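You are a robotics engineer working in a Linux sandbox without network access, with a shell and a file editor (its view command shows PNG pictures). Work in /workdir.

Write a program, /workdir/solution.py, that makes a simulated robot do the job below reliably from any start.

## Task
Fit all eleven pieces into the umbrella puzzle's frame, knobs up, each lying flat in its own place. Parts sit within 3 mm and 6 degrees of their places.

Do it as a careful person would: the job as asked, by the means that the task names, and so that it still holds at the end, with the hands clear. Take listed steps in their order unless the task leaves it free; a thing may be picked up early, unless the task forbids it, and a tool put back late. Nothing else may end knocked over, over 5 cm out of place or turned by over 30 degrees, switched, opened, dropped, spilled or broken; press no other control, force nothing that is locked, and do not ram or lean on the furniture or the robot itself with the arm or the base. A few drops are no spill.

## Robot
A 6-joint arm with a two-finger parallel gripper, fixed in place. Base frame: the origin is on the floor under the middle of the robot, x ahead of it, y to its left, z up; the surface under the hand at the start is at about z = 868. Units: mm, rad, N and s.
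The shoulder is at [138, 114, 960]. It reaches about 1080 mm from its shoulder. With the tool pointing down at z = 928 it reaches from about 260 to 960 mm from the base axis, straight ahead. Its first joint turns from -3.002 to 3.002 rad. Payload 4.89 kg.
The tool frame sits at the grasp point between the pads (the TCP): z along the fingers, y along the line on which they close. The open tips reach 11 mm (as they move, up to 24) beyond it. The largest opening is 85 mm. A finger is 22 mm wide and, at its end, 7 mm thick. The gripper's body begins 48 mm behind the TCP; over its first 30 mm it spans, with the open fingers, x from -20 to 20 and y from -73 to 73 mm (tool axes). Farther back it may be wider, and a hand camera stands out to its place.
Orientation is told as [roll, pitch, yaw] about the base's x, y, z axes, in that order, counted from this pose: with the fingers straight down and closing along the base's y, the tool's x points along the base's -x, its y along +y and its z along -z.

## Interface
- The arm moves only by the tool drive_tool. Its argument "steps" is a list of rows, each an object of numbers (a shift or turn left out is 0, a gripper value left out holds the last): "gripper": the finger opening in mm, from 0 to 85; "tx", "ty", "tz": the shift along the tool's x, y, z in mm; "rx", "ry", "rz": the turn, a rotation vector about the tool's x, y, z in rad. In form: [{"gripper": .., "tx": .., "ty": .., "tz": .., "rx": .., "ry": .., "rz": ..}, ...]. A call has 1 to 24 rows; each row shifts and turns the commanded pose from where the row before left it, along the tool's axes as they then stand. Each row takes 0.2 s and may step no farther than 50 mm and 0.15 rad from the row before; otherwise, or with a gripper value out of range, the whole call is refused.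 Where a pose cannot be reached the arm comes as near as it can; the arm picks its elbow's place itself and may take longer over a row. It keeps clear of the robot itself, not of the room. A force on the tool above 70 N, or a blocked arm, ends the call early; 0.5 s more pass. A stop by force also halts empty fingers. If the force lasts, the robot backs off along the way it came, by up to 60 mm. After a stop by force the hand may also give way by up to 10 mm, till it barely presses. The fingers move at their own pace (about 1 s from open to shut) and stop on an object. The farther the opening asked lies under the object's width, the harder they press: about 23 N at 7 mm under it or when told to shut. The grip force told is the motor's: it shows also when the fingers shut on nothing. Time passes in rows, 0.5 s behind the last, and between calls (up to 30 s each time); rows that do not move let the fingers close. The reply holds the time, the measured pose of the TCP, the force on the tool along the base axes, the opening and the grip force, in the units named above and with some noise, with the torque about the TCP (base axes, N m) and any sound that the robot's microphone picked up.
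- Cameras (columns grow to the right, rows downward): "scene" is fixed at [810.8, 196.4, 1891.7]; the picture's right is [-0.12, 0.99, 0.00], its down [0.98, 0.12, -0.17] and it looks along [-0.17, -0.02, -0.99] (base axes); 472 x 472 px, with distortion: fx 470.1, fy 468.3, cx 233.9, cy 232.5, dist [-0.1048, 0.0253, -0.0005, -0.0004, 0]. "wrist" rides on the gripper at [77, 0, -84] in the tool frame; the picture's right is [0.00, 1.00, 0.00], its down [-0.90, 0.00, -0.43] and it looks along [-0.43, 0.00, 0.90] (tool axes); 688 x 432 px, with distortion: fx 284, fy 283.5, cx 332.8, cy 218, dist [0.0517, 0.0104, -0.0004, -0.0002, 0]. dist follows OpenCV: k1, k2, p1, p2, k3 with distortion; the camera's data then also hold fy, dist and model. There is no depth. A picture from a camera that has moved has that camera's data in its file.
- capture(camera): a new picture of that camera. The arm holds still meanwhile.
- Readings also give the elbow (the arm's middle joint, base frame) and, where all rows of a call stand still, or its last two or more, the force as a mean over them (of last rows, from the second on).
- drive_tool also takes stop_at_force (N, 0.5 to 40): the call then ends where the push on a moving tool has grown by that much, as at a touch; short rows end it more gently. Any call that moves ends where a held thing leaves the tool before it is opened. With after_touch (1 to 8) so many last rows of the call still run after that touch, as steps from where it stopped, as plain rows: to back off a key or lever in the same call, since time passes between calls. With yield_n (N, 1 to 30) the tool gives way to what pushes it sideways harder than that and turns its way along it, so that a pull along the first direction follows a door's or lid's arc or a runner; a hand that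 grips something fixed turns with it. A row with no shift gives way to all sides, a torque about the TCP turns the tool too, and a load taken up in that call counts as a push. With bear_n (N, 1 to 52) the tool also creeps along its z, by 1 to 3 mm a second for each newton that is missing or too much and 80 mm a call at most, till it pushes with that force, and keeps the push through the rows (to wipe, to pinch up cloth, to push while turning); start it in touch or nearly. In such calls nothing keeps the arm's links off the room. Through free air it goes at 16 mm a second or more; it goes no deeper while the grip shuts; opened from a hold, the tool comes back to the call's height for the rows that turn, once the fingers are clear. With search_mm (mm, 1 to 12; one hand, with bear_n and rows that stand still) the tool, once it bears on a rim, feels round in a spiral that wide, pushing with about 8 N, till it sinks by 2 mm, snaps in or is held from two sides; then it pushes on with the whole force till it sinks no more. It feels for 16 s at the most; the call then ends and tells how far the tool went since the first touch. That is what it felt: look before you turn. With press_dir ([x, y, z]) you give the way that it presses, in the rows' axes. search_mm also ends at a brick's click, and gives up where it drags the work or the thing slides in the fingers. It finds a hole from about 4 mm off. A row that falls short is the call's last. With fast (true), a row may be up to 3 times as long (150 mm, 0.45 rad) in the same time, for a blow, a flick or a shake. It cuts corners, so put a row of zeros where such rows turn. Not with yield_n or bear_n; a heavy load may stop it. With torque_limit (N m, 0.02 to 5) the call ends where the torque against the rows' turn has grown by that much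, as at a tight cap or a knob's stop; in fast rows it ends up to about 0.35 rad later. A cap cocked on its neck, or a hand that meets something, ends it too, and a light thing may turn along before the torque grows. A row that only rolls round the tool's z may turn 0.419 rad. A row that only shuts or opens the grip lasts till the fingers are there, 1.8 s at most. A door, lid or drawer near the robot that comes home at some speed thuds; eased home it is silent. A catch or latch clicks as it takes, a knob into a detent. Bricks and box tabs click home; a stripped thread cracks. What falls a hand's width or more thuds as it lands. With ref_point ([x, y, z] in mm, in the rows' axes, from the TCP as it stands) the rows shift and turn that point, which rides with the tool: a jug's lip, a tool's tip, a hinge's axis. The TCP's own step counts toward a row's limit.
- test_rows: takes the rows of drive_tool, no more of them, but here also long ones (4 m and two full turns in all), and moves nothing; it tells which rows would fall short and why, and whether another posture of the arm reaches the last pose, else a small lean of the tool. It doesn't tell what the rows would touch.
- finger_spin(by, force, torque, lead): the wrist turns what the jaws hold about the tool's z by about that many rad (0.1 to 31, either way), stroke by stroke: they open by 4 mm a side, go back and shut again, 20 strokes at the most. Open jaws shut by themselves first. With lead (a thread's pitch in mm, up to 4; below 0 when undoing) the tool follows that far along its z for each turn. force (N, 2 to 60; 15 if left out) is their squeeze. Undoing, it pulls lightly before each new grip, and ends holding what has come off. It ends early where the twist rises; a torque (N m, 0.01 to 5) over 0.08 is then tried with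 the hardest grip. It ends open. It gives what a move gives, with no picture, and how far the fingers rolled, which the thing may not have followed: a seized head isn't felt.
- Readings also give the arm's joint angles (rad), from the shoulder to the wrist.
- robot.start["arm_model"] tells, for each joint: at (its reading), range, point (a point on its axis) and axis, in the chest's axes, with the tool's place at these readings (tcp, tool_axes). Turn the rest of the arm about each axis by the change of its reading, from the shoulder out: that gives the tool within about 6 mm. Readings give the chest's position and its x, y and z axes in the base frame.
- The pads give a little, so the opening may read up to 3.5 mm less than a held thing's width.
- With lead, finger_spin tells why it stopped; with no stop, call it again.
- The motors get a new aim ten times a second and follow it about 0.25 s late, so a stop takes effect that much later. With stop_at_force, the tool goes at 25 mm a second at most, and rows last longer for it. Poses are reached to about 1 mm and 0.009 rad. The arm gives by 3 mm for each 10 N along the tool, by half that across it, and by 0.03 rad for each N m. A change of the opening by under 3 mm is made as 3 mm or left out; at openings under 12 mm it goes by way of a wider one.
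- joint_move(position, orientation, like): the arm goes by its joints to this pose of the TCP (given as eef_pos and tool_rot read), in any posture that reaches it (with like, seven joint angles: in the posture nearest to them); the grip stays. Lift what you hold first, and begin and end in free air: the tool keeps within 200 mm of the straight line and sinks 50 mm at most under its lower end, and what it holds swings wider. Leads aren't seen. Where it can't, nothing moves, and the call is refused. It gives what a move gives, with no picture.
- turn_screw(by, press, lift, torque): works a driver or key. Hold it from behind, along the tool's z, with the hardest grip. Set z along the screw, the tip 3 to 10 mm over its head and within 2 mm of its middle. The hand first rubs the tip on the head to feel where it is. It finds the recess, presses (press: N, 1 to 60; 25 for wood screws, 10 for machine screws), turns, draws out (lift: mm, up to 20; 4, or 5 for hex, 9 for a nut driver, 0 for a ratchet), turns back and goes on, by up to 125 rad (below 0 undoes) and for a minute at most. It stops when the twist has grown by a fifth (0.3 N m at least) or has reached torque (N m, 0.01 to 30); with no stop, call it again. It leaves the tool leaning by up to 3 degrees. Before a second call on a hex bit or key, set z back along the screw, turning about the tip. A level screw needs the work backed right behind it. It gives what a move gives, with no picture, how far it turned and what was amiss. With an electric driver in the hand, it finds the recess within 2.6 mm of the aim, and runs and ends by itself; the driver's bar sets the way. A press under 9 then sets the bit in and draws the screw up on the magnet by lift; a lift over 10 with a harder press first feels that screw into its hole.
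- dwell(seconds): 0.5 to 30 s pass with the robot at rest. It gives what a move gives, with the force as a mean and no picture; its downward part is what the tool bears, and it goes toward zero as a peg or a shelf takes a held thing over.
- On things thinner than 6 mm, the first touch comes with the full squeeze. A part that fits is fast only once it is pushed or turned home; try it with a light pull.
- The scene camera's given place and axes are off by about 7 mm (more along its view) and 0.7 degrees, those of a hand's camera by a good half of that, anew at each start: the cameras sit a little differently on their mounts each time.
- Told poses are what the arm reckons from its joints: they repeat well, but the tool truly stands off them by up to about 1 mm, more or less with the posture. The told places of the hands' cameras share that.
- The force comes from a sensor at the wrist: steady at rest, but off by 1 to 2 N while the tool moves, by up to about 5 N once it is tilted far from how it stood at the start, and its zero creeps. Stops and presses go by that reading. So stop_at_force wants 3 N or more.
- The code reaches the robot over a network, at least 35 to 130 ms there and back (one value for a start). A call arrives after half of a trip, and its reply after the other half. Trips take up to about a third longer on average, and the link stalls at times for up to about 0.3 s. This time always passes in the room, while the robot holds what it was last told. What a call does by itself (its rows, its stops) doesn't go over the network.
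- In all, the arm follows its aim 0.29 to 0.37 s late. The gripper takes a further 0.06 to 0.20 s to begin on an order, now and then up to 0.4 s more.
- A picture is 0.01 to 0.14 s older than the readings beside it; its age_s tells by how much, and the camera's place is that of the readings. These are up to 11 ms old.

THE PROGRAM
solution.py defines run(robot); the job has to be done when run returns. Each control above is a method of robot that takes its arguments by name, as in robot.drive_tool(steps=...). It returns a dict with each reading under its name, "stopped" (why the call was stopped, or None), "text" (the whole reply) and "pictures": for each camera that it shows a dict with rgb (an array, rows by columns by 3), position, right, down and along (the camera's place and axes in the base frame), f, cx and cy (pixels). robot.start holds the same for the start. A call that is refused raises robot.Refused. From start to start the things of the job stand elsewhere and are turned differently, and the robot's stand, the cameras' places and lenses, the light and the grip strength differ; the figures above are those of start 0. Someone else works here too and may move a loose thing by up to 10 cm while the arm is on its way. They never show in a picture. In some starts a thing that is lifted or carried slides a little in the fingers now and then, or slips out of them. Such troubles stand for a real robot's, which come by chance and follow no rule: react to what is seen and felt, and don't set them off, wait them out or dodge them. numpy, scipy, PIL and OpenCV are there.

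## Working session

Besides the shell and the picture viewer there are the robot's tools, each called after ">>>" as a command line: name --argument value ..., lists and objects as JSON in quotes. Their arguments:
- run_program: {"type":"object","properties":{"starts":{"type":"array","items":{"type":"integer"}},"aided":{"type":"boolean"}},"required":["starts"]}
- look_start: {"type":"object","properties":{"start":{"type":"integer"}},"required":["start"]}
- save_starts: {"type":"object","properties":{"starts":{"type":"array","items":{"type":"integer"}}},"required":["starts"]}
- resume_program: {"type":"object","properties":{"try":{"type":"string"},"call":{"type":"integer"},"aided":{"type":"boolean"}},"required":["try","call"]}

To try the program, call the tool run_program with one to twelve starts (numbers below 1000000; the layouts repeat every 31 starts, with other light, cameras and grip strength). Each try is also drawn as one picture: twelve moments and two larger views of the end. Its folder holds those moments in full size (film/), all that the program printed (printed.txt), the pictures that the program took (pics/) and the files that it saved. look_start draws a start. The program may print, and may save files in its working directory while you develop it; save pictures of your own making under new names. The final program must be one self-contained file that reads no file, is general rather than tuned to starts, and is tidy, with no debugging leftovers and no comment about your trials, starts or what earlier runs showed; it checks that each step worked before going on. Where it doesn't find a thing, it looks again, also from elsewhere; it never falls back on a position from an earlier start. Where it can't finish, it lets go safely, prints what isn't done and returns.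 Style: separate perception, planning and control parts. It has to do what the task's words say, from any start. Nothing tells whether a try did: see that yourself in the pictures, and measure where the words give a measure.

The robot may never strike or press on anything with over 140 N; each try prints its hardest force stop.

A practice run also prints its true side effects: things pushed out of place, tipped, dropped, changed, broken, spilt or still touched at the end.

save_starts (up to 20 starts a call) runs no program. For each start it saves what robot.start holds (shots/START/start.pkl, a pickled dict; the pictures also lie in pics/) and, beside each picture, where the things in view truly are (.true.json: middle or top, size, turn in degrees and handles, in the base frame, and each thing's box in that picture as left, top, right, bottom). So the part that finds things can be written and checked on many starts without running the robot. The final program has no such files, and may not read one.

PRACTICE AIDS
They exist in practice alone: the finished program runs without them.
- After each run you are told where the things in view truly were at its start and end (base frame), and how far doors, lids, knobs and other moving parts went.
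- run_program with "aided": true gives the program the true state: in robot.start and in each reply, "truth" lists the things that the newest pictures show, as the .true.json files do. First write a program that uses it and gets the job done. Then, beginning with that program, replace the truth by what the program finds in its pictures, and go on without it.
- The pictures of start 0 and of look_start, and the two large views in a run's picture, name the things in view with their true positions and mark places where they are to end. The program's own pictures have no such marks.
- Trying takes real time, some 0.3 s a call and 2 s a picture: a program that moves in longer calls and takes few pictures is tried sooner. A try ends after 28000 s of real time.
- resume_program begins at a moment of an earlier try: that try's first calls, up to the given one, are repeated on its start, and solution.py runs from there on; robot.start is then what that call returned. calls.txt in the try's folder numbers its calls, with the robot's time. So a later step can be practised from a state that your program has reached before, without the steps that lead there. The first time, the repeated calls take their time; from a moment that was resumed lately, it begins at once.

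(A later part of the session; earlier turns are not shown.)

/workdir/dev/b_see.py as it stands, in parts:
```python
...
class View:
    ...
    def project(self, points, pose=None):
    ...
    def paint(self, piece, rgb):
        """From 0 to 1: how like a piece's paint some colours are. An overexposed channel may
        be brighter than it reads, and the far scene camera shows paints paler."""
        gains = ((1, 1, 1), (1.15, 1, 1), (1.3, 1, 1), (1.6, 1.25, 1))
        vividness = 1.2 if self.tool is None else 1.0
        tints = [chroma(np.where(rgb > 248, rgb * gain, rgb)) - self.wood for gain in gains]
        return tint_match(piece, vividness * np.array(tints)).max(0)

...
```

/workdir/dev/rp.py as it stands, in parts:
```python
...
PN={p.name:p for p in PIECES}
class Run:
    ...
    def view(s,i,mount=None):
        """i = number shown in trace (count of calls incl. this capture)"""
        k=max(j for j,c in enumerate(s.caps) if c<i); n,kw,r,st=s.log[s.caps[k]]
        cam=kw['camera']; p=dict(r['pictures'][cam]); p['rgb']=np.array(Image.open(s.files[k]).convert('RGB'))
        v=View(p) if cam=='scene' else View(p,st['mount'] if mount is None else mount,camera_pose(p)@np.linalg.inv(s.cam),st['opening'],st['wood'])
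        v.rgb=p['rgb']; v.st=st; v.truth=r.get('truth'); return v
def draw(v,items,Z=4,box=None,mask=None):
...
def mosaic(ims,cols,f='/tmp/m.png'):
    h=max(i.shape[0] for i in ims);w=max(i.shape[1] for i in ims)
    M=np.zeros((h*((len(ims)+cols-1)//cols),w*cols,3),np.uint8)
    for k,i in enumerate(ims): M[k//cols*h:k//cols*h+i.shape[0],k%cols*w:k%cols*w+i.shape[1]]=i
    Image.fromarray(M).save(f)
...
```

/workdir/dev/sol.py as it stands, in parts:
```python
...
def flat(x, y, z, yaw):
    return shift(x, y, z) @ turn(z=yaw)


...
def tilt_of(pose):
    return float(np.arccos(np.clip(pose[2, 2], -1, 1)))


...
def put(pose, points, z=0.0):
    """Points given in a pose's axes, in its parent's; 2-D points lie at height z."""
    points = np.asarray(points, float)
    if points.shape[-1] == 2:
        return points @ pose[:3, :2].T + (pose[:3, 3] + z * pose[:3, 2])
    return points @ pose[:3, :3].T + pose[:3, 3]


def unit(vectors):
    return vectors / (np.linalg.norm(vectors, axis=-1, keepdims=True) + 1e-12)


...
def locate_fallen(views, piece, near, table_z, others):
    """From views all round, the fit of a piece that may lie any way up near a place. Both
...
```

```bash
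cd /workdir/dev; cat z_dbg.py; echo ------; cat x4.py; echo ------; cat rp.py; echo ------; cat w10.py; echo -----; cat build.py; echo ----; cat st.py; echo ----; cat ed.py; ls /workdir /workdir/dev; nproc
```

```text
import pickle as _pk, time as _time, traceback as _tb
np.set_printoptions(suppress=True,linewidth=200,precision=2)
_LOG=[];_T=[]
def _say(*a): _T.append('%3d '%len(_LOG)+' '.join(str(x) for x in a))
def _f(v): return '['+' '.join('%.2f'%x for x in v)+']'
def _o(a,b): return _f(offset(a,b)*[1,1,1,57.3,57.3,57.3])
def _p(P): return 'None' if P is None else '(%.1f %.1f %.1f y%.1f t%.1f)'%(*P[:3,3],np.degrees(yaw_of(P)),np.degrees(tilt_of(P)))
class _Rec:
    def __init__(s,r): s._r=r; s.start=r.start; s.Refused=r.Refused
    def __getattr__(s,n):
        f=getattr(s._r,n)
        def g(**k):
            r=f(**k); q=dict(r); q['pictures']={c:{a:b for a,b in p.items() if a!='rgb'} for c,p in (r.get('pictures') or {}).items()}
            j=_J[0]; st=None
            if n=='capture': st=dict(tool=j.hand.tool,opening=j.hand.opening,mount=j.hand.mount,frame=j.frame,wood=j.hand.wood,held=j.held and j.held.name,hold=None if j.hold is None else j.hold.copy(),loose={p.name:v for p,v in j.loose.items()},seated={p.name:v for p,v in j.seated.items()},back=j.planner and j.planner.back,box=j.planner and j.planner.boxes)
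            _LOG.append((n,k,q,st))
            for l in r['text'].split('\n'):
                if 'sound' in l or 'thud' in l or 'heard' in l: _say('SOUND',l)
            if r['stopped'] and 'as was asked' not in r['stopped']: _say('STOP',r['stopped'])
            return r
        return g
_J=[None]
def _wrap(o,n,after=None,before=None):
    f=o[n] if isinstance(o,dict) else getattr(o,n,None)
    if f is None: return
    def g(*a,**k):
        if before: before(*a,**k)
        r=f(*a,**k)
        if after: after(r,*a,**k)
        return r
    if isinstance(o,dict): o[n]=g
    else: setattr(o,n,g)
_G=globals();_Q=[0]
def _q(d): _Q[0]+=d
_wrap(Job,'__init__',lambda r,s,*a:_J.__setitem__(0,s))
_wrap(_G,'fit_piece',lambda r,v,p,g,*a,**k:_Q[0] or _say('  fit',p.name,'%.2f %.2f'%r[1:3],_o(g,r.pose)))
_wrap(_G,'fit_frame',lambda r,v,g,*a,**k:_Q[0] or _say('  fitframe %.2f %.2f'%r[1:3],_o(g,r.pose)))
_wrap(_G,'find_piece',lambda r,v,c,p,*a,**k:(_q(-1),r.support>.5 and _say('  find',p.name,'%.2f %.2f'%r[1:3],_p(r.pose))),lambda *a,**k:_q(1))
_wrap(_G,'find_frame',lambda r,*a,**k:(_q(-1),_say('  findframe %.2f %.2f'%r[1:3],_p(r.pose))),lambda *a,**k:_q(1))
_wrap(_G,'find_box',lambda r,*a:_say('BOX',_p(r[0]),'%.2f %.2f'%r[1:3]))
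_wrap(_G,'find_table_edge',lambda r,*a:_say('WALL',_p(r)))
_wrap(_G,'calibrate',lambda r,v,*a:_say('CAL',len(v),_o(np.eye(4),r[0]),_p(r[1]),'%.2f'%r[2]))
_wrap(Berth,'__init__',lambda r,s,p,*a:_say('  seat',_o(p.seat,s.middle),'play %.2f'%s.play))
_wrap(Job,'pick',None,lambda s,p,g,*a:_say('PICK',p.name,_f(g[:3]),'t',s.hand.reading['time_s']))
_wrap(Job,'set_down',None,lambda s,*a:_say('SETDOWN'))
_wrap(Job,'insert',None,lambda s,*a:_say('  hold',_f(s.hold[:3,3]),'w',s.hand.opening))
_wrap(Hand,'trim',lambda r,s,p,g,m:_say('  trim',r,_o(g,p),'%.2f'%m(p)))
_wrap(_G,'locate_piece',lambda r,v,p,g,*a,**k:(_q(-1),_say('  LOCATE',p.name,'%.2f %.2f'%r[1:3],r.pose is not None and _o(g,r.pose),_p(r.pose))),lambda *a,**k:_q(1))
_wrap(Job,'note',lambda r,s,p,*a:p in s.seated and _say('  SEATED',p.name,_o(p.seat,s.seated[p])))
_wrap(Job,'track',lambda r,s:_say('  track',_o(s.frame@s.held.seat,r)))
_wrap(_G,'locate_fallen',lambda r,v,p,*a:_say('  FALLEN',p.name,'%.2f'%r.support,_p(r.pose)))
_wrap(Planner,'righting_stance',lambda r,s,p,P,*a:_say('PICK',p.name,'RIGHT',_f(r),'knob',_f(put(np.linalg.inv(tool_at(r))@P,(0,0,13.3)))))
_wrap(Job,'search',None,lambda s,p:_say('SEARCH',p.name))
_wrap(Hand,'feel_down',lambda r,s,*a,**k:_say('  FEEL',r,_J[0].held and _o(_J[0].frame@_J[0].held.seat,s.tool@_J[0].hold),s.reading['ft_force']))
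_si=Setback.__init__
Setback.__init__=lambda s,*a:(_say('SETBACK',*a),_si(s,*a))[1]
_run=run
def run(robot):
    t=_time.time()
    try: _run(_Rec(robot))
    except Exception: print(_tb.format_exc()[-900:])
    _say('END real',round(_time.time()-t),'cpu',round(_time.process_time()))
    open('trace.txt','w').write('\n'.join(_T)+'\n'); _pk.dump((robot.start,_LOG),open('log.pkl','wb'))
------
def _run(robot):
    j=Job(robot); j.survey(); j.sweep(); h=j.hand
    rng=np.random.default_rng(int(abs(robot.start['eef_pos'][1])*10))
    for piece in work_order(j.frame,j.arm.foot):
      for rep in range(1):
        try:
            cl=j.clutter(piece)
            c=j.planner.grip_cost(j.loose[piece],cl)+rng.random(len(POSTURES))+3*abs(POSTURES[:,1]+.2)
            j.pick(piece,POSTURES[np.argmin(c)],cl)
            for _ in range(200):
                xy=put(j.frame,rng.uniform(-1,1,2)*(170,140)); st=np.r_[xy[:2],j.planner.carry_z,rng.uniform(-3,3),rng.uniform(.1,1.1)]
                if j.planner.check(st[None])[0][0]>10: break
            j.travel(st); _say('DROP',piece.name,_p(h.tool@j.hold)); j.release()
            j.left_at[piece]=shift(*rng.normal(0,20,2))@j.left_at[piece]
            h.grip(WIDE); v=j.look_at(j.left_at[piece][:3,3],250)
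            sz=np.ptp(piece.outline,axis=0)
            _say('TRUE',[(t['centre'],t['tilt']) for t in _LOG[-1][2]['truth'] if 'piece' in t['name'] and abs(sz-t['size'][:2]).max()<1.6])
        except Setback as e: j.let_go()
      j.work_on(piece)
    j.inspect(); print(len(j.seated))
------
from sol import *
import pickle,glob,json
from PIL import Image
np.set_printoptions(suppress=True,linewidth=200,precision=2)
PN={p.name:p for p in PIECES}
class Run:
    def __init__(s,n,st=None):
        s.d=glob.glob('/workdir/runs/%03d_%s'%(n,'*' if st is None else 'start%d'%st))[0]
        s.start,s.log=pickle.load(open(s.d+'/log.pkl','rb'))
        s.files=sorted(f for f in glob.glob(s.d+'/pics/*.png') if '/000_' not in f); s.files.sort(key=lambda f:int(f.split('/')[-1].split('_')[0]))
        s.caps=[i for i,l in enumerate(s.log) if l[0]=='capture']
        s.trace=open(s.d+'/trace.txt').read().split('\n')
        W=[c for c in s.caps if s.log[c][1]['camera']=='wrist']
        h=Hand.__new__(Hand); h.bias=np.zeros(3); pairs=[]
        for c in W[:400]:
            j=max(j for j in range(c) if 'eef_pos' in s.log[j][2]); h.reading=s.log[j][2]
            pairs.append((h.tool,camera_pose(s.log[c][2]['pictures']['wrist'])))
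        s.cam=reconcile(pairs)[1]; s.wrist=[c+1 for c in W]
    def view(s,i,mount=None):
        """i = number shown in trace (count of calls incl. this capture)"""
        k=max(j for j,c in enumerate(s.caps) if c<i); n,kw,r,st=s.log[s.caps[k]]
        cam=kw['camera']; p=dict(r['pictures'][cam]); p['rgb']=np.array(Image.open(s.files[k]).convert('RGB'))
        v=View(p) if cam=='scene' else View(p,st['mount'] if mount is None else mount,camera_pose(p)@np.linalg.inv(s.cam),st['opening'],st['wood'])
        v.rgb=p['rgb']; v.st=st; v.truth=r.get('truth'); return v
def draw(v,items,Z=4,box=None,mask=None):
    pts=[v.project(P) for P,c in items]
    if box is None:
        a=pts[0].min(0)-15;b=pts[0].max(0)+15
        box=np.clip(np.r_[a,b],0,[v.rgb.shape[1],v.rgb.shape[0]]*2).astype(int)
    x0,y0,x1,y1=box
    im=cv2.resize(v.rgb[y0:y1,x0:x1],None,fx=Z,fy=Z,interpolation=cv2.INTER_CUBIC)
    m=cv2.resize((v.free if mask is None else mask)[y0:y1,x0:x1],None,fx=Z,fy=Z,interpolation=cv2.INTER_NEAREST)
    im[cv2.morphologyEx(m,cv2.MORPH_GRADIENT,np.ones((2,2)))>0]=(255,0,255)
    for q,(P,c) in zip(pts,items):
        for x,y in (q-(x0,y0)+.5)*Z-.5: cv2.circle(im,(int(round(x)),int(round(y))),1 if Z>2 else 0,c,-1)
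    return im
def mosaic(ims,cols,f='/tmp/m.png'):
    h=max(i.shape[0] for i in ims);w=max(i.shape[1] for i in ims)
    M=np.zeros((h*((len(ims)+cols-1)//cols),w*cols,3),np.uint8)
    for k,i in enumerate(ims): M[k//cols*h:k//cols*h+i.shape[0],k%cols*w:k%cols*w+i.shape[1]]=i
    Image.fromarray(M).save(f)
def o(a,b): return offset(a,b)*[1,1,1,57.3,57.3,57.3]
------
from shots import *
import time
R=Run(14,14); p=PN['small raindrop']; c=np.array([699,-107,877.])
vs=[]
for i in R.wrist:
    if 316<i<352:
        v=R.view(i); d=c-v.pose[:3,3]
        if v.shows(v.project(c[None]))[0]: print(i,unit(d),np.linalg.norm(d).round()); vs.append(v)
oth=[(PN[n],v.st['frame']@P) for n,P in v.st['seated'].items()]
t=time.time(); P,sc=locate_fallen(vs[:6],p,c+(30,20,0),868,oth); print(P,sc,np.degrees(tilt_of(P)),time.time()-t)
mosaic([draw(v,[(np.vstack([put(P,p.points,-6),put(P,circle(6),19)]),(0,255,0)),(put(P,p.points),(255,255,0))],4) for v in vs[:8]],4)
-----
import sys,os
os.chdir('/workdir/dev')
s='\n\n'.join(open(f).read().rstrip()+'\n' for f in ('a_head.py','b_see.py','c_plan.py','d_ctl.py','e_job.py') if os.path.exists(f))
open('sol.py','w').write(s)
if 'dbg' in sys.argv: s+='\n\n'+open('z_dbg.py').read()
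for a in sys.argv[1:]:
    if a.endswith('.py'): s+='\n\n'+open(a).read()
if len(sys.argv)>1: open('../solution.py','w').write(s)
----
import sys,glob,re,collections
import numpy as np
for n in sys.argv[1:]:
  for d in sorted(glob.glob('/workdir/runs/%03d_*'%int(n)),key=lambda d:int(d.split('start')[-1])):
    try: T=open(d+'/trace.txt').read().split('\n')
    except Exception: print(d,'no trace'); continue
    out=[];cur='';mode=None
    for l in T:
        w=l.split()
        if len(w)<2: continue
        if w[1]=='PICK': out.append(cur); cur=w[2][:3]+':'; mode='i';k=0
        if w[1]=='SETDOWN': mode='d'; cur+='D'
        if w[1]=='trim' and w[2]=='True': k+=1
        if w[1]=='FEEL' and mode=='i':
            z=float(re.search(r'\[(.*?)\]',l).group(1).split()[2]); cur+='%d%s'%(k,'' if z<3 else 'R'); k=0
        if w[1]=='SETBACK': cur+='!'+w[4][:4]
        if w[1]=='SEARCH': cur+='S'
        if w[1]=='SOUND': cur+='<snd>'
    out.append(cur)
    box=[l.split()[-2] for l in T if ' BOX ' in l]
    print(d.split('/')[-1],'box',*box,'|',*out,'|',T[-2].split()[0])
----
def sub(f,pairs):
    s=open(f).read()
    for a,b in pairs:
        if isinstance(a,tuple):
            i=s.index(a[0]); j=s.index(a[1],i) if a[1] else len(s); s=s[:i]+b+s[j:]
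        else:
            assert a in s,(f,a); s=s.replace(a,b)
    open(f,'w').write(s)
/workdir:
dev
mont.py
pics
runs
shots
solution.py
start0
stats.py

/workdir/dev:
a_head.py
b_see.py
bak11
bak13
base0.py
bench.pkl
bench.py
bench_make.py
build.py
c_plan.py
cal0.pkl
col.py
col_make.py
d_ctl.py
e_job.py
ed.py
frame1.pkl
gen.py
m1.py
m2.py
m3.py
m4.py
m5.py
m6.py
m7.py
m8.py
mlib.py
model.pkl
mosaic.png
mv.py
old11.py
pieces1.pkl
pim.pkl
poly.pkl
resid.pkl
rp.py
shots.py
sol.py
st.py
t1.py
t2.py
tints.npy
u1.py
u10.py
u11.py
u12.py
u13.py
u2.py
u3.py
u4.py
u5.py
u6.py
u7.py
u8.py
u9.py
v1.py
v2.py
v3.py
v4.py
v5.py
v6.py
v7.py
v8.py
w1.py
w10.py
w11.py
w2.py
w3.py
w4.py
w5.py
w6.py
w7.py
w8.py
w9.py
worlds.pkl
x1.py
x2.py
x3.py
x4.py
z_dbg.py
2
```

```bash
cd /workdir/runs; grep -n -E "DROP|TRUE|FALLEN|SETBACK|RIGHT|SEARCH" 015_start12/trace.txt | cut -c1-150 | head -80
```

```text
37: 37 DROP red panel (668.5 87.2 926.1 y157.8 t51.2)
38: 41 TRUE [([649.0, 91.0, 892.0], 20), ([585.0, 99.0, 880.0], 0)]
39: 41 SEARCH red panel
41: 45 PICK red panel RIGHT [651.06 91.58 900.85 0.00 -0.35] knob [0.00 0.00 17.20]
82: 86 DROP orange panel (659.8 -38.6 928.0 y61.7 t63.8)
83: 90 TRUE [([630.0, -35.0, 880.0], 130), ([665.0, 175.0, 880.0], 0)]
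84: 90 SEARCH orange panel
86:102   FALLEN orange panel 0.99 (626.1 -40.3 882.9 y19.7 t134.7)
87:102 SETBACK no grasp reaches its knob
88:102 SETBACK no grasp reaches its knob
89:102 SETBACK no grasp reaches its knob
90:102 SETBACK no grasp reaches its knob
91:102 SETBACK no grasp reaches its knob
92:102 SETBACK no grasp reaches its knob
93:102 SETBACK no grasp reaches its knob
94:102 SETBACK no grasp reaches its knob
97:109 DROP yellow panel (657.9 -102.8 926.5 y-57.0 t45.0)
98:113 TRUE [([660.0, -105.0, 890.0], 21)]
99:113 SEARCH yellow panel
101:117 PICK yellow panel RIGHT [658.62 -108.10 896.30 1.57 -0.35] knob [-0.00 -0.00 17.20]
127:154 DROP green panel (840.2 3.6 925.8 y15.4 t50.5)
128:158 TRUE [([630.0, -35.0, 880.0], 130), ([857.0, 14.0, 891.0], 116)]
129:158 SEARCH green panel
131:170   FALLEN green panel 0.95 (852.4 11.3 895.5 y2.4 t115.5)
132:170 PICK green panel RIGHT [868.73 14.65 892.60 -2.97 -0.21] knob [-4.00 -0.00 20.70]
136:181 SEARCH green panel
210:234 DROP purple panel (609.5 -74.8 926.7 y94.0 t49.3)
211:238 TRUE [([860.0, -33.0, 889.0], 0), ([603.0, -90.0, 885.0], 17)]
212:238 SEARCH purple panel
214:242 PICK purple panel RIGHT [595.49 -87.51 890.37 0.44 -0.28] knob [0.00 0.00 17.20]
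245:279 DROP handle (725.9 38.7 925.7 y108.5 t42.5)
246:283 TRUE [([727.0, 27.0, 895.0], 0)]
247:283 SEARCH handle
276:314 DROP white cloud (631.4 50.0 929.3 y-130.2 t72.2)
277:318 TRUE [([637.0, 53.0, 880.0], 0)]
278:318 SEARCH white cloud
302:347 DROP grey cloud (849.6 -73.9 924.3 y8.3 t39.4)
303:351 TRUE [([855.0, -73.0, 895.0], 0)]
304:351 SEARCH grey cloud
328:376 SETBACK it is not where it was
329:376 SEARCH large raindrop
331:388   FALLEN large raindrop 0.82 (621.9 -71.1 873.0 y20.1 t2.4)
335:395 SETBACK it is not where it was
336:395 SEARCH large raindrop
338:407   FALLEN large raindrop 0.81 (620.8 -71.1 873.5 y26.1 t0.8)
342:413 SETBACK it is not where it was
343:413 SEARCH large raindrop
345:425   FALLEN large raindrop 0.82 (621.3 -71.3 873.1 y21.1 t2.3)
349:431 SETBACK it is not where it was
350:431 SEARCH large raindrop
352:443   FALLEN large raindrop 0.82 (621.1 -71.3 873.0 y20.7 t2.3)
356:449 SETBACK it is not where it was
357:449 SEARCH large raindrop
359:461   FALLEN large raindrop 0.82 (621.3 -71.4 873.0 y23.2 t1.3)
363:467 SETBACK it is not where it was
364:467 SEARCH large raindrop
366:479   FALLEN large raindrop 0.81 (620.8 -71.3 873.4 y25.9 t1.7)
370:485 SETBACK it is not where it was
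371:485 SEARCH large raindrop
373:497   FALLEN large raindrop 0.81 (620.8 -71.1 873.3 y25.4 t1.6)
377:503 SETBACK it is not where it was
378:503 SEARCH large raindrop
380:515   FALLEN large raindrop 0.81 (621.1 -71.2 873.4 y26.4 t1.5)
384:521 SETBACK it is not where it was
387:527 DROP medium raindrop (728.6 26.6 923.3 y122.8 t34.6)
388:531 TRUE [([736.0, 31.0, 895.0], 0)]
389:531 SEARCH medium raindrop
413:560 DROP small raindrop (680.6 58.5 923.5 y21.5 t35.3)
414:564 TRUE [([677.0, 63.0, 895.0], 0)]
415:564 SEARCH small raindrop
```

```bash
cd /workdir/runs; grep -E "DROP|TRUE|FALLEN|SETBACK|RIGHT|SEARCH" 015_start3/trace.txt | cut -c1-150 | tail -22; echo; grep -n "DROP purple" -A45 015_start8/trace.txt | cut -c1-150
```

```text
264 PICK handle RIGHT [952.19 127.18 900.45 0.00 -0.14] knob [4.00 -0.00 17.20]
274 SEARCH handle
310 DROP grey cloud (745.5 181.2 928.6 y-49.6 t65.4)
314 TRUE [([758.0, 213.0, 880.0], 0)]
314 SEARCH grey cloud
346 DROP white cloud (961.4 134.1 928.8 y99.9 t73.3)
350 TRUE [([957.0, 134.0, 890.0], 23)]
350 SEARCH white cloud
354 PICK white cloud RIGHT [965.52 134.81 896.65 2.88 0.21] knob [-2.00 -0.00 19.20]
393 DROP large raindrop (796.3 195.0 924.7 y-121.9 t41.4)
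397 TRUE [([798.0, 261.0, 878.0], 115)]
397 SEARCH large raindrop
410   FALLEN large raindrop 0.83 (791.3 260.1 878.2 y-36.9 t118.5)
410 PICK large raindrop RIGHT [807.51 252.37 876.13 2.79 -0.07] knob [-6.00 -0.00 21.70]
421 SEARCH large raindrop
452 DROP medium raindrop (681.0 -14.5 924.7 y60.2 t45.3)
456 TRUE [([687.0, -22.0, 880.0], 0)]
456 SEARCH medium raindrop
498 DROP small raindrop (689.8 -41.9 929.8 y-78.4 t66.4)
502 TRUE [([627.0, -92.0, 877.0], 98)]
502 SEARCH small raindrop
514   FALLEN small raindrop 0.51 (620.0 -122.1 868.7 y-93.9 t42.3)

184:238 DROP purple panel (771.6 157.9 925.6 y178.3 t46.8)
185-242 TRUE [([830.0, 203.0, 889.0], 0), ([777.0, 161.0, 897.0], 2)]
186-242 SEARCH purple panel
187-246   LOCATE purple panel 0.96 0.96 [2.79 -10.49 16.12 -0.29 2.15 16.27] (772.1 163.0 890.4 y-165.4 t2.2)
188-246 PICK purple panel [0.26 0.42] t 472.4
189-248   fit purple panel 1.00 0.70 [-0.07 0.16 -0.00 -0.00 0.00 -0.00]
190-250   hold [-4.80 0.00 29.69] w 11.5
191-250   seat [0.16 -0.04 0.00 0.00 0.00 0.18] play 0.32
192-251   fit purple panel 0.97 0.71 [0.21 0.38 -0.57 0.00 0.00 -0.24]
193-251   fit purple panel 0.97 0.71 [0.09 0.39 -0.01 -0.00 -0.00 0.09]
194-254   fit purple panel 0.92 0.71 [0.10 0.04 -0.41 0.00 -0.00 -0.07]
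195-254   fit purple panel 0.93 0.71 [0.01 0.04 -0.01 -0.00 -0.00 0.08]
196-254   fitframe 0.99 0.71 [0.00 -0.02 -0.03 0.05 0.01 0.01]
197-254   track [0.54 -0.03 37.32 0.04 0.02 0.07]
198-256   fit purple panel 0.95 0.71 [0.12 -0.01 -0.48 0.00 0.00 -0.06]
199-256   fit purple panel 0.95 0.71 [0.01 0.00 -0.01 -0.00 -0.00 0.09]
200-256   fitframe 0.99 0.59 [-0.20 0.04 -0.03 0.06 0.04 -0.01]
201-256   track [0.88 0.82 8.99 0.04 0.02 0.07]
202-257   trim True [0.72 0.86 -0.01 0.04 0.02 -0.11] -0.56
203-258   fit purple panel 0.96 0.71 [0.10 -0.03 -0.43 0.00 0.00 -0.09]
204-258   fit purple panel 0.95 0.71 [0.01 -0.03 -0.01 -0.00 -0.00 0.08]
205-258   fitframe 0.99 0.59 [0.13 -0.05 -0.12 0.06 0.02 -0.02]
206-258   track [-0.14 -0.11 8.84 -0.67 -0.30 0.68]
207-259   FEEL True [0.25 -0.02 8.26 -0.64 -0.34 0.66] [0.0, -0.9, 0.5]
208-259 SETBACK it does not go in
209-259 SETDOWN
210-263   FEEL True [-199.23 -186.51 -8.30 -0.05 -0.06 0.75] [0.0, 1.0, -1.2]
211-265 PICK purple panel [0.26 0.42] t 509.1
212-268   fit purple panel 0.99 0.71 [0.30 -0.37 -0.00 -0.00 0.00 -0.11]
213-270   hold [-6.12 0.00 29.23] w 11.5
214-270   seat [0.16 -0.04 0.00 0.00 0.00 0.18] play 0.32
215-271   fit purple panel 0.98 0.68 [-0.03 0.31 -0.22 -0.00 -0.00 -0.01]
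216-271   fit purple panel 0.98 0.68 [-0.08 0.31 -0.01 -0.00 -0.00 0.04]
217-274   fit purple panel 0.95 0.69 [-0.11 0.01 0.15 -0.00 -0.00 0.02]
218-274   fit purple panel 0.94 0.69 [-0.08 0.02 0.00 0.00 -0.00 -0.03]
219-274   fitframe 0.99 0.71 [-0.08 0.21 -0.12 0.07 0.02 0.01]
220-274   track [0.22 0.05 36.02 -0.11 0.06 0.20]
221-276   fit purple panel 0.96 0.68 [0.04 -0.02 0.01 0.00 0.00 -0.01]
222-276   fit purple panel 0.95 0.68 [0.04 -0.02 0.00 0.00 0.00 -0.01]
223-276   fitframe 0.99 0.60 [-0.01 -0.11 0.02 0.04 0.01 -0.00]
224-276   track [0.19 0.18 9.49 -0.10 0.07 0.19]
225-277   FEEL True [0.55 0.42 7.36 -0.07 0.10 0.15] [-0.4, -0.9, 1.7]
226-279   fit purple panel 0.95 0.68 [0.03 0.01 -0.05 0.00 -0.00 0.03]
227-279   fit purple panel 0.95 0.68 [0.02 0.00 -0.00 0.00 -0.00 0.01]
228-279   fitframe 0.99 0.61 [0.08 -0.16 -0.07 0.04 0.00 0.01]
229-279   track [0.54 0.34 10.78 -0.09 0.08 0.22]
```

```bash
cd /workdir/dev; python3 build.py; sed -n 322,336p ../runs/015_start12/trace.txt | cut -c1-150; cat > y1.py <<'E'
from rp import *
R=Run(15,12); p=PN['large raindrop']
ims=[]
P=flat(621.3,-71.3,874,np.radians(22))
for i in [376]+[i for i in R.wrist if 376<i<=388]:
    v=R.view(i); c=v.project(P[None,:3,3])[0].astype(int)
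    ims.append(draw(v,[(put(P,p.points),(0,255,0))],2,np.clip(np.r_[c-90,c+90],0,[688,432,688,432])))
R=Run(15,3); p=PN['small raindrop']
for i in [i for i in R.wrist if 502<=i<=514]:
    v=R.view(i); c=v.project(np.array([[627,-92,877.]]))[0].astype(int); print(i,c)
    c=np.clip(c,[90,90],[590,340])
    ims.append(draw(v,[(np.array([[627,-92,877.]]),(0,255,0))],2,np.clip(np.r_[c-90,c+90],0,[688,432,688,432])))
mosaic(ims,4)
E
python3 y1.py; tail -5 ../runs/015_start3/trace.txt
```

```text
373   fitframe 0.99 0.56 [-0.19 -0.06 -0.16 0.02 -0.03 -0.01]
373   LOCATE grey cloud 0.99 1.00 [0.34 -0.28 0.01 -0.14 0.02 -0.82] (699.3 65.8 883.0 y-179.6 t0.2)
373   fit grey cloud 0.99 1.00 [0.00 -0.01 0.00 -0.01 -0.00 -0.01]
373   SEATED grey cloud [0.34 -0.29 0.00 0.00 0.00 -0.83]
373 PICK large raindrop [-2.09 -0.21] t 684.1
376   fit large raindrop 0.66 0.80 [0.15 -0.20 -0.00 0.00 0.00 -0.64]
376 SETBACK it is not where it was
376 SEARCH large raindrop
380   LOCATE large raindrop 0.68 0.90 [-0.09 -0.29 -0.09 0.16 -0.20 -0.46] (621.8 -69.9 873.9 y16.4 t0.3)
388   FALLEN large raindrop 0.82 (621.9 -71.1 873.0 y20.1 t2.4)
392   LOCATE large raindrop 0.70 0.93 [0.37 1.28 0.77 0.52 -2.18 -3.66] (621.8 -69.8 873.7 y16.4 t0.1)
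392 PICK large raindrop [1.31 0.42] t 712.0
395   fit large raindrop 0.68 0.95 [-0.32 -0.17 -0.00 0.00 0.00 -0.32]
395 SETBACK it is not where it was
395 SEARCH large raindrop
502 [394  81]
504 [418  43]
506 [593  35]
508 [165  25]
510 [638  10]
512 [607 206]
514 [626 227]
543   SEATED large raindrop [-0.40 -0.24 0.00 0.00 0.00 -1.02]
543   LOCATE medium raindrop 1.00 0.91 [-0.30 0.11 0.09 0.23 -0.20 0.99] (894.8 94.9 882.7 y0.9 t0.3)
543   fit medium raindrop 0.99 0.92 [0.05 -0.00 0.00 0.00 -0.00 0.04]
543   SEATED medium raindrop [-0.25 0.10 0.00 0.00 0.00 1.03]
543 END real 583 cpu 58
```

View /tmp/m.png

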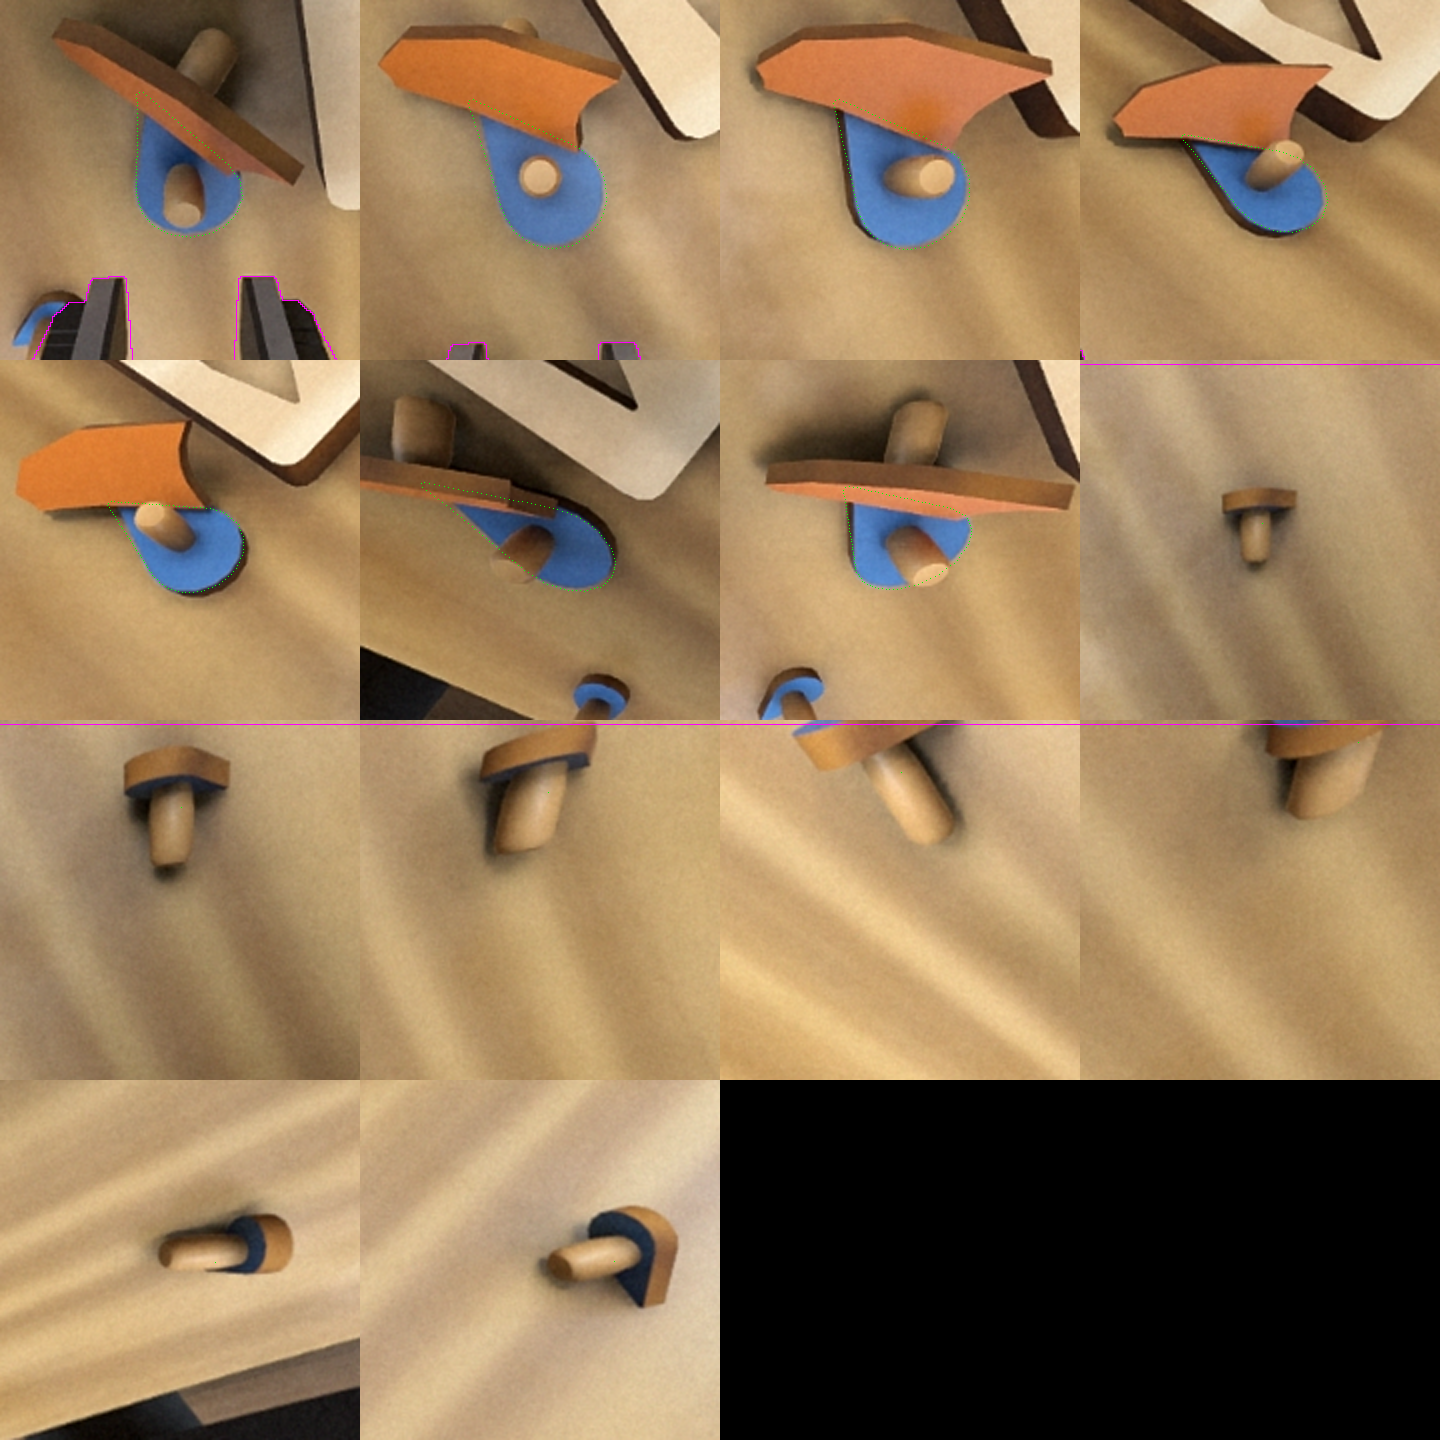

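```bash
cd /workdir/dev; python3 --version; cat > y2.py <<'E'
from rp import *
ims=[]
R=Run(15,3); p=PN['small raindrop']; c0=np.array([[627,-92,877.]])
for i in [i for i in R.wrist if 502<=i<=540]:
    v=R.view(i); c=v.project(c0)[0].astype(int)
    if not (0<c[0]<688 and 0<c[1]<432): print(i,'out'); continue
    pt=v.paint(p,v.image)
    print(i,c,unit(c0[0]-v.pose[:3,3]),np.linalg.norm(c0[0]-v.pose[:3,3]).round(),pt[max(c[1]-25,0):c[1]+25,max(c[0]-25,0):c[0]+25].sum().round())
    c=np.clip(c,[40,40],[648,392]); b=np.r_[c-40,c+40]
    ims.append(draw(v,[(c0,(0,255,0))],2,b)); ims.append(cv2.resize(np.uint8(np.repeat(pt[b[1]:b[3],b[0]:b[2],None],3,2)*255),None,fx=2,fy=2))
print(v.st['back'],put(np.linalg.inv(v.st['back']),c0))
mosaic(ims,8)
E
python3 y2.py
```

```text
Python 3.13.15
502 [394  81] [-0.3  -0.11 -0.95] 263.0 0.0
504 [418  43] [-0.39 -0.16 -0.9 ] 195.0 0.0
506 [593  35] [-0.65  0.08 -0.75] 235.0 0.0
508 [165  25] [ 0.41 -0.19 -0.89] 180.0 0.0
510 [638  10] [-0.33  0.54 -0.77] 215.0 3.0
512 [607 206] [-0.83 -0.14 -0.54] 285.0 92.0
514 [626 227] [-0.29 -0.68 -0.67] 274.0 251.0
517 [647 282] [-0.61 -0.45 -0.65] 452.0 42.0
519 out
521 [611 177] [-0.48 -0.48 -0.73] 407.0 32.0
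523 out
525 [518  22] [-0.06 -0.57 -0.82] 346.0 10.0
527 [323 220] [-0.05  0.18 -0.98] 289.0 39.0
529 [451 321] [-0.53  0.25 -0.81] 350.0 0.0
531 [586 416] [-0.77  0.07 -0.63] 445.0 0.0
533 [641 413] [-0.72 -0.39 -0.57] 495.0 43.0
535 out
537 out
539 [536 210] [-0.41 -0.41 -0.82] 476.0 0.0
[[   1.      0.02    0.   1093.83]
 [  -0.02    1.      0.     95.43]
 [   0.      0.      1.    867.63]
 [   0.      0.      0.      1.  ]] [[-463.38 -195.8     9.37]]
```

View /tmp/m.png

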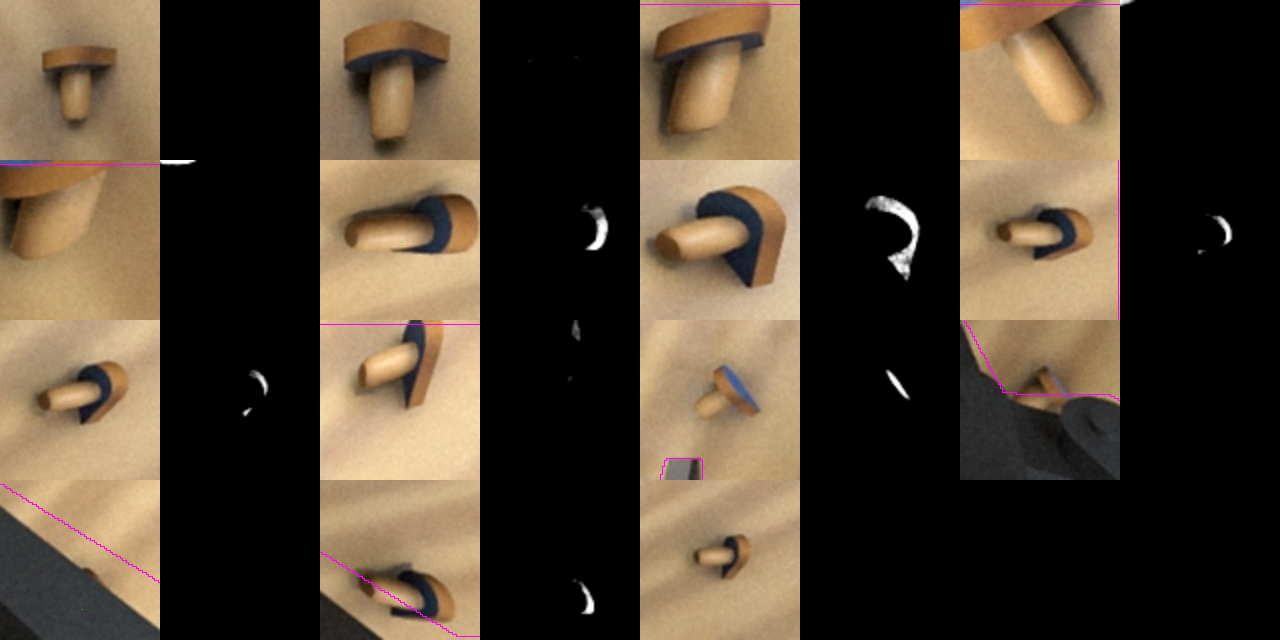

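```bash
cd /workdir/runs; for s in 8 5 3; do echo == $s; grep -B4 FALLEN 015_start$s/trace.txt | grep -E "TRUE|FALLEN" | cut -c1-150; done; grep -A22 "DROP orange" 015_start8/trace.txt | cut -c1-140
```

```text
== 8
 88 TRUE [([643.0, 107.0, 876.0], 116), ([583.0, 333.0, 880.0], 0)]
100   FALLEN orange panel 0.61 (653.0 106.7 882.8 y-178.0 t86.6)
115   FALLEN orange panel 0.92 (648.3 104.8 881.5 y6.2 t118.7)
== 5
187 TRUE [([737.0, 25.0, 891.0], 116), ([746.0, 73.0, 889.0], 0)]
199   FALLEN orange panel 0.75 (739.6 29.5 897.7 y96.3 t117.4)
== 3
 82 TRUE [([975.0, 295.0, 880.0], 0), ([812.0, -50.0, 876.0], 117)]
 94   FALLEN green panel 0.72 (814.8 -45.8 879.9 y-163.4 t112.4)
397 TRUE [([798.0, 261.0, 878.0], 115)]
410   FALLEN large raindrop 0.83 (791.3 260.1 878.2 y-36.9 t118.5)
502 TRUE [([627.0, -92.0, 877.0], 98)]
514   FALLEN small raindrop 0.51 (620.0 -122.1 868.7 y-93.9 t42.3)
 84 DROP orange panel (693.3 123.9 927.5 y36.3 t48.7)
 88 TRUE [([643.0, 107.0, 876.0], 116), ([583.0, 333.0, 880.0], 0)]
 88 SEARCH orange panel
 92   LOCATE orange panel 0.27 0.91 [-45.42 11.99 -0.64 -0.22 -18.73 -28.49] (649.6 99.6 873.7 y7.6 t18.5)
100   FALLEN orange panel 0.61 (653.0 106.7 882.8 y-178.0 t86.6)
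100 PICK orange panel RIGHT [636.00 106.53 882.14 0.00 -0.42] knob [-4.00 -0.00 17.20]
102 SETBACK the hand met something on its way down
103 SEARCH orange panel
107   LOCATE orange panel 0.37 0.90 [-6.58 -1.58 10.40 -3.19 -30.82 -1.44] (659.5 108.5 884.7 y-179.5 t31.0)
115   FALLEN orange panel 0.92 (648.3 104.8 881.5 y6.2 t118.7)
115 PICK orange panel RIGHT [633.21 105.85 878.90 -0.09 -0.35] knob [-2.00 0.00 21.70]
118   FEEL False None [-0.4, 1.9, -0.5]
119 SETDOWN
123   FEEL True [100.11 -213.23 0.35 28.42 -36.01 89.67] [-0.6, -4.1, 1.3]
125 SEARCH orange panel
130   LOCATE orange panel 0.99 1.00 [-1.63 1.13 -0.25 0.56 0.88 -2.75] (610.7 84.5 874.1 y1.4 t1.0)
130 PICK orange panel [-0.17 0.42] t 273.2
132   fit orange panel 0.99 0.69 [0.36 0.02 0.00 -0.00 -0.00 0.04]
134   hold [-6.17 0.00 29.51] w 11.5
134   seat [-0.14 0.04 0.00 0.00 0.00 -0.14] play 0.53
135   fit orange panel 1.00 0.61 [-0.42 0.32 0.42 -0.00 -0.00 -0.35]
135   fit orange panel 1.00 0.61 [-0.37 0.30 0.01 0.00 -0.00 0.03]
138   fit orange panel 1.00 0.63 [0.07 0.04 0.35 0.00 -0.00 0.26]
```

```bash
cd /workdir/dev; cat > y3.py <<'E'
from rp import *
import sol,time,sys
cases=[(8,88,100,'orange panel'),(8,103,115,'orange panel'),(5,187,199,'orange panel'),(3,82,94,'green panel'),(3,397,410,'large raindrop'),(3,502,514,'small raindrop'),(12,90,102,'orange panel'),(12,158,170,'green panel')]
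RR={}
ims=[]
for st,a,b,n in cases:
    R=RR.setdefault(st,None) or Run(15,st); RR[st]=R
    p=PN[n]; vs=[R.view(i) for i in R.wrist if a<i<=b]; s=vs[-1].st
    oth=[(PN[k],s['frame']@P) for k,P in s['seated'].items()]+[(PN[k],P) for k,P in s['loose'].items() if k!=n]
    tr=[l for l in R.trace if l.split()[:2]==[str(b),'FALLEN']][0]; near=np.array([float(x) for x in tr.split('(')[1].split()[:3]])
    out=[]
    rng=np.random.default_rng
    for seed in range(3):
        np.random.default_rng=lambda _=0:rng(seed)
        t=time.time(); f=locate_fallen(vs,p,near,s['back'][2,3],oth); out.append(f)
        np.random.default_rng=rng
    print(st,n,*['%.2f %s t%.0f |'%(f.support,f.pose[:3,3].round(),np.degrees(tilt_of(f.pose))) for f in out],round(time.time()-t,1))
    P=max(out,key=lambda f:f.support).pose
    if (st,a) in ((8,88),(5,187),(3,82)):
        for k in (0,1):
          for v in vs:
            if k: v.rgb=np.uint8(np.repeat(v.paint(p,v.image)[...,None],3,2)*255)
            c=np.clip(v.project(P[None,:3,3])[0].astype(int),[70,70],[618,362])
            ims.append(cv2.resize(draw(v,[(put(P,p.points[::2],-6),(0,255,0)),(put(P,p.points[::2]),(255,0,0))],3,np.r_[c-70,c+70]),(230,230),interpolation=cv2.INTER_AREA))
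mosaic(ims,6)
E
python3 y3.py
```

```text
8 orange panel 0.62 [656. 106. 883.] t71 | 0.62 [656. 106. 883.] t71 | 0.64 [652. 101. 882.] t96 | 3.6
8 orange panel 0.92 [648. 105. 882.] t118 | 0.92 [648. 105. 882.] t118 | 0.92 [648. 105. 882.] t118 | 3.5
5 orange panel 0.75 [740.  29. 898.] t117 | 0.76 [739.  29. 897.] t117 | 0.76 [739.  29. 897.] t117 | 3.7
3 green panel 0.72 [815. -46. 880.] t113 | 0.72 [815. -46. 880.] t113 | 0.72 [815. -46. 880.] t112 | 3.4
3 large raindrop 0.83 [791. 260. 878.] t118 | 0.83 [791. 260. 878.] t117 | 0.83 [791. 260. 878.] t118 | 3.4
3 small raindrop 0.57 [ 619. -122.  869.] t45 | 0.70 [ 621. -123.  869.] t47 | 0.69 [ 622. -122.  870.] t46 | 3.6
12 orange panel 0.99 [626. -40. 883.] t134 | 0.99 [627. -41. 883.] t134 | 0.99 [626. -40. 882.] t135 | 3.5
12 green panel 0.95 [852.  12. 896.] t115 | 0.95 [852.  12. 895.] t116 | 0.95 [852.  12. 895.] t116 | 3.5
```

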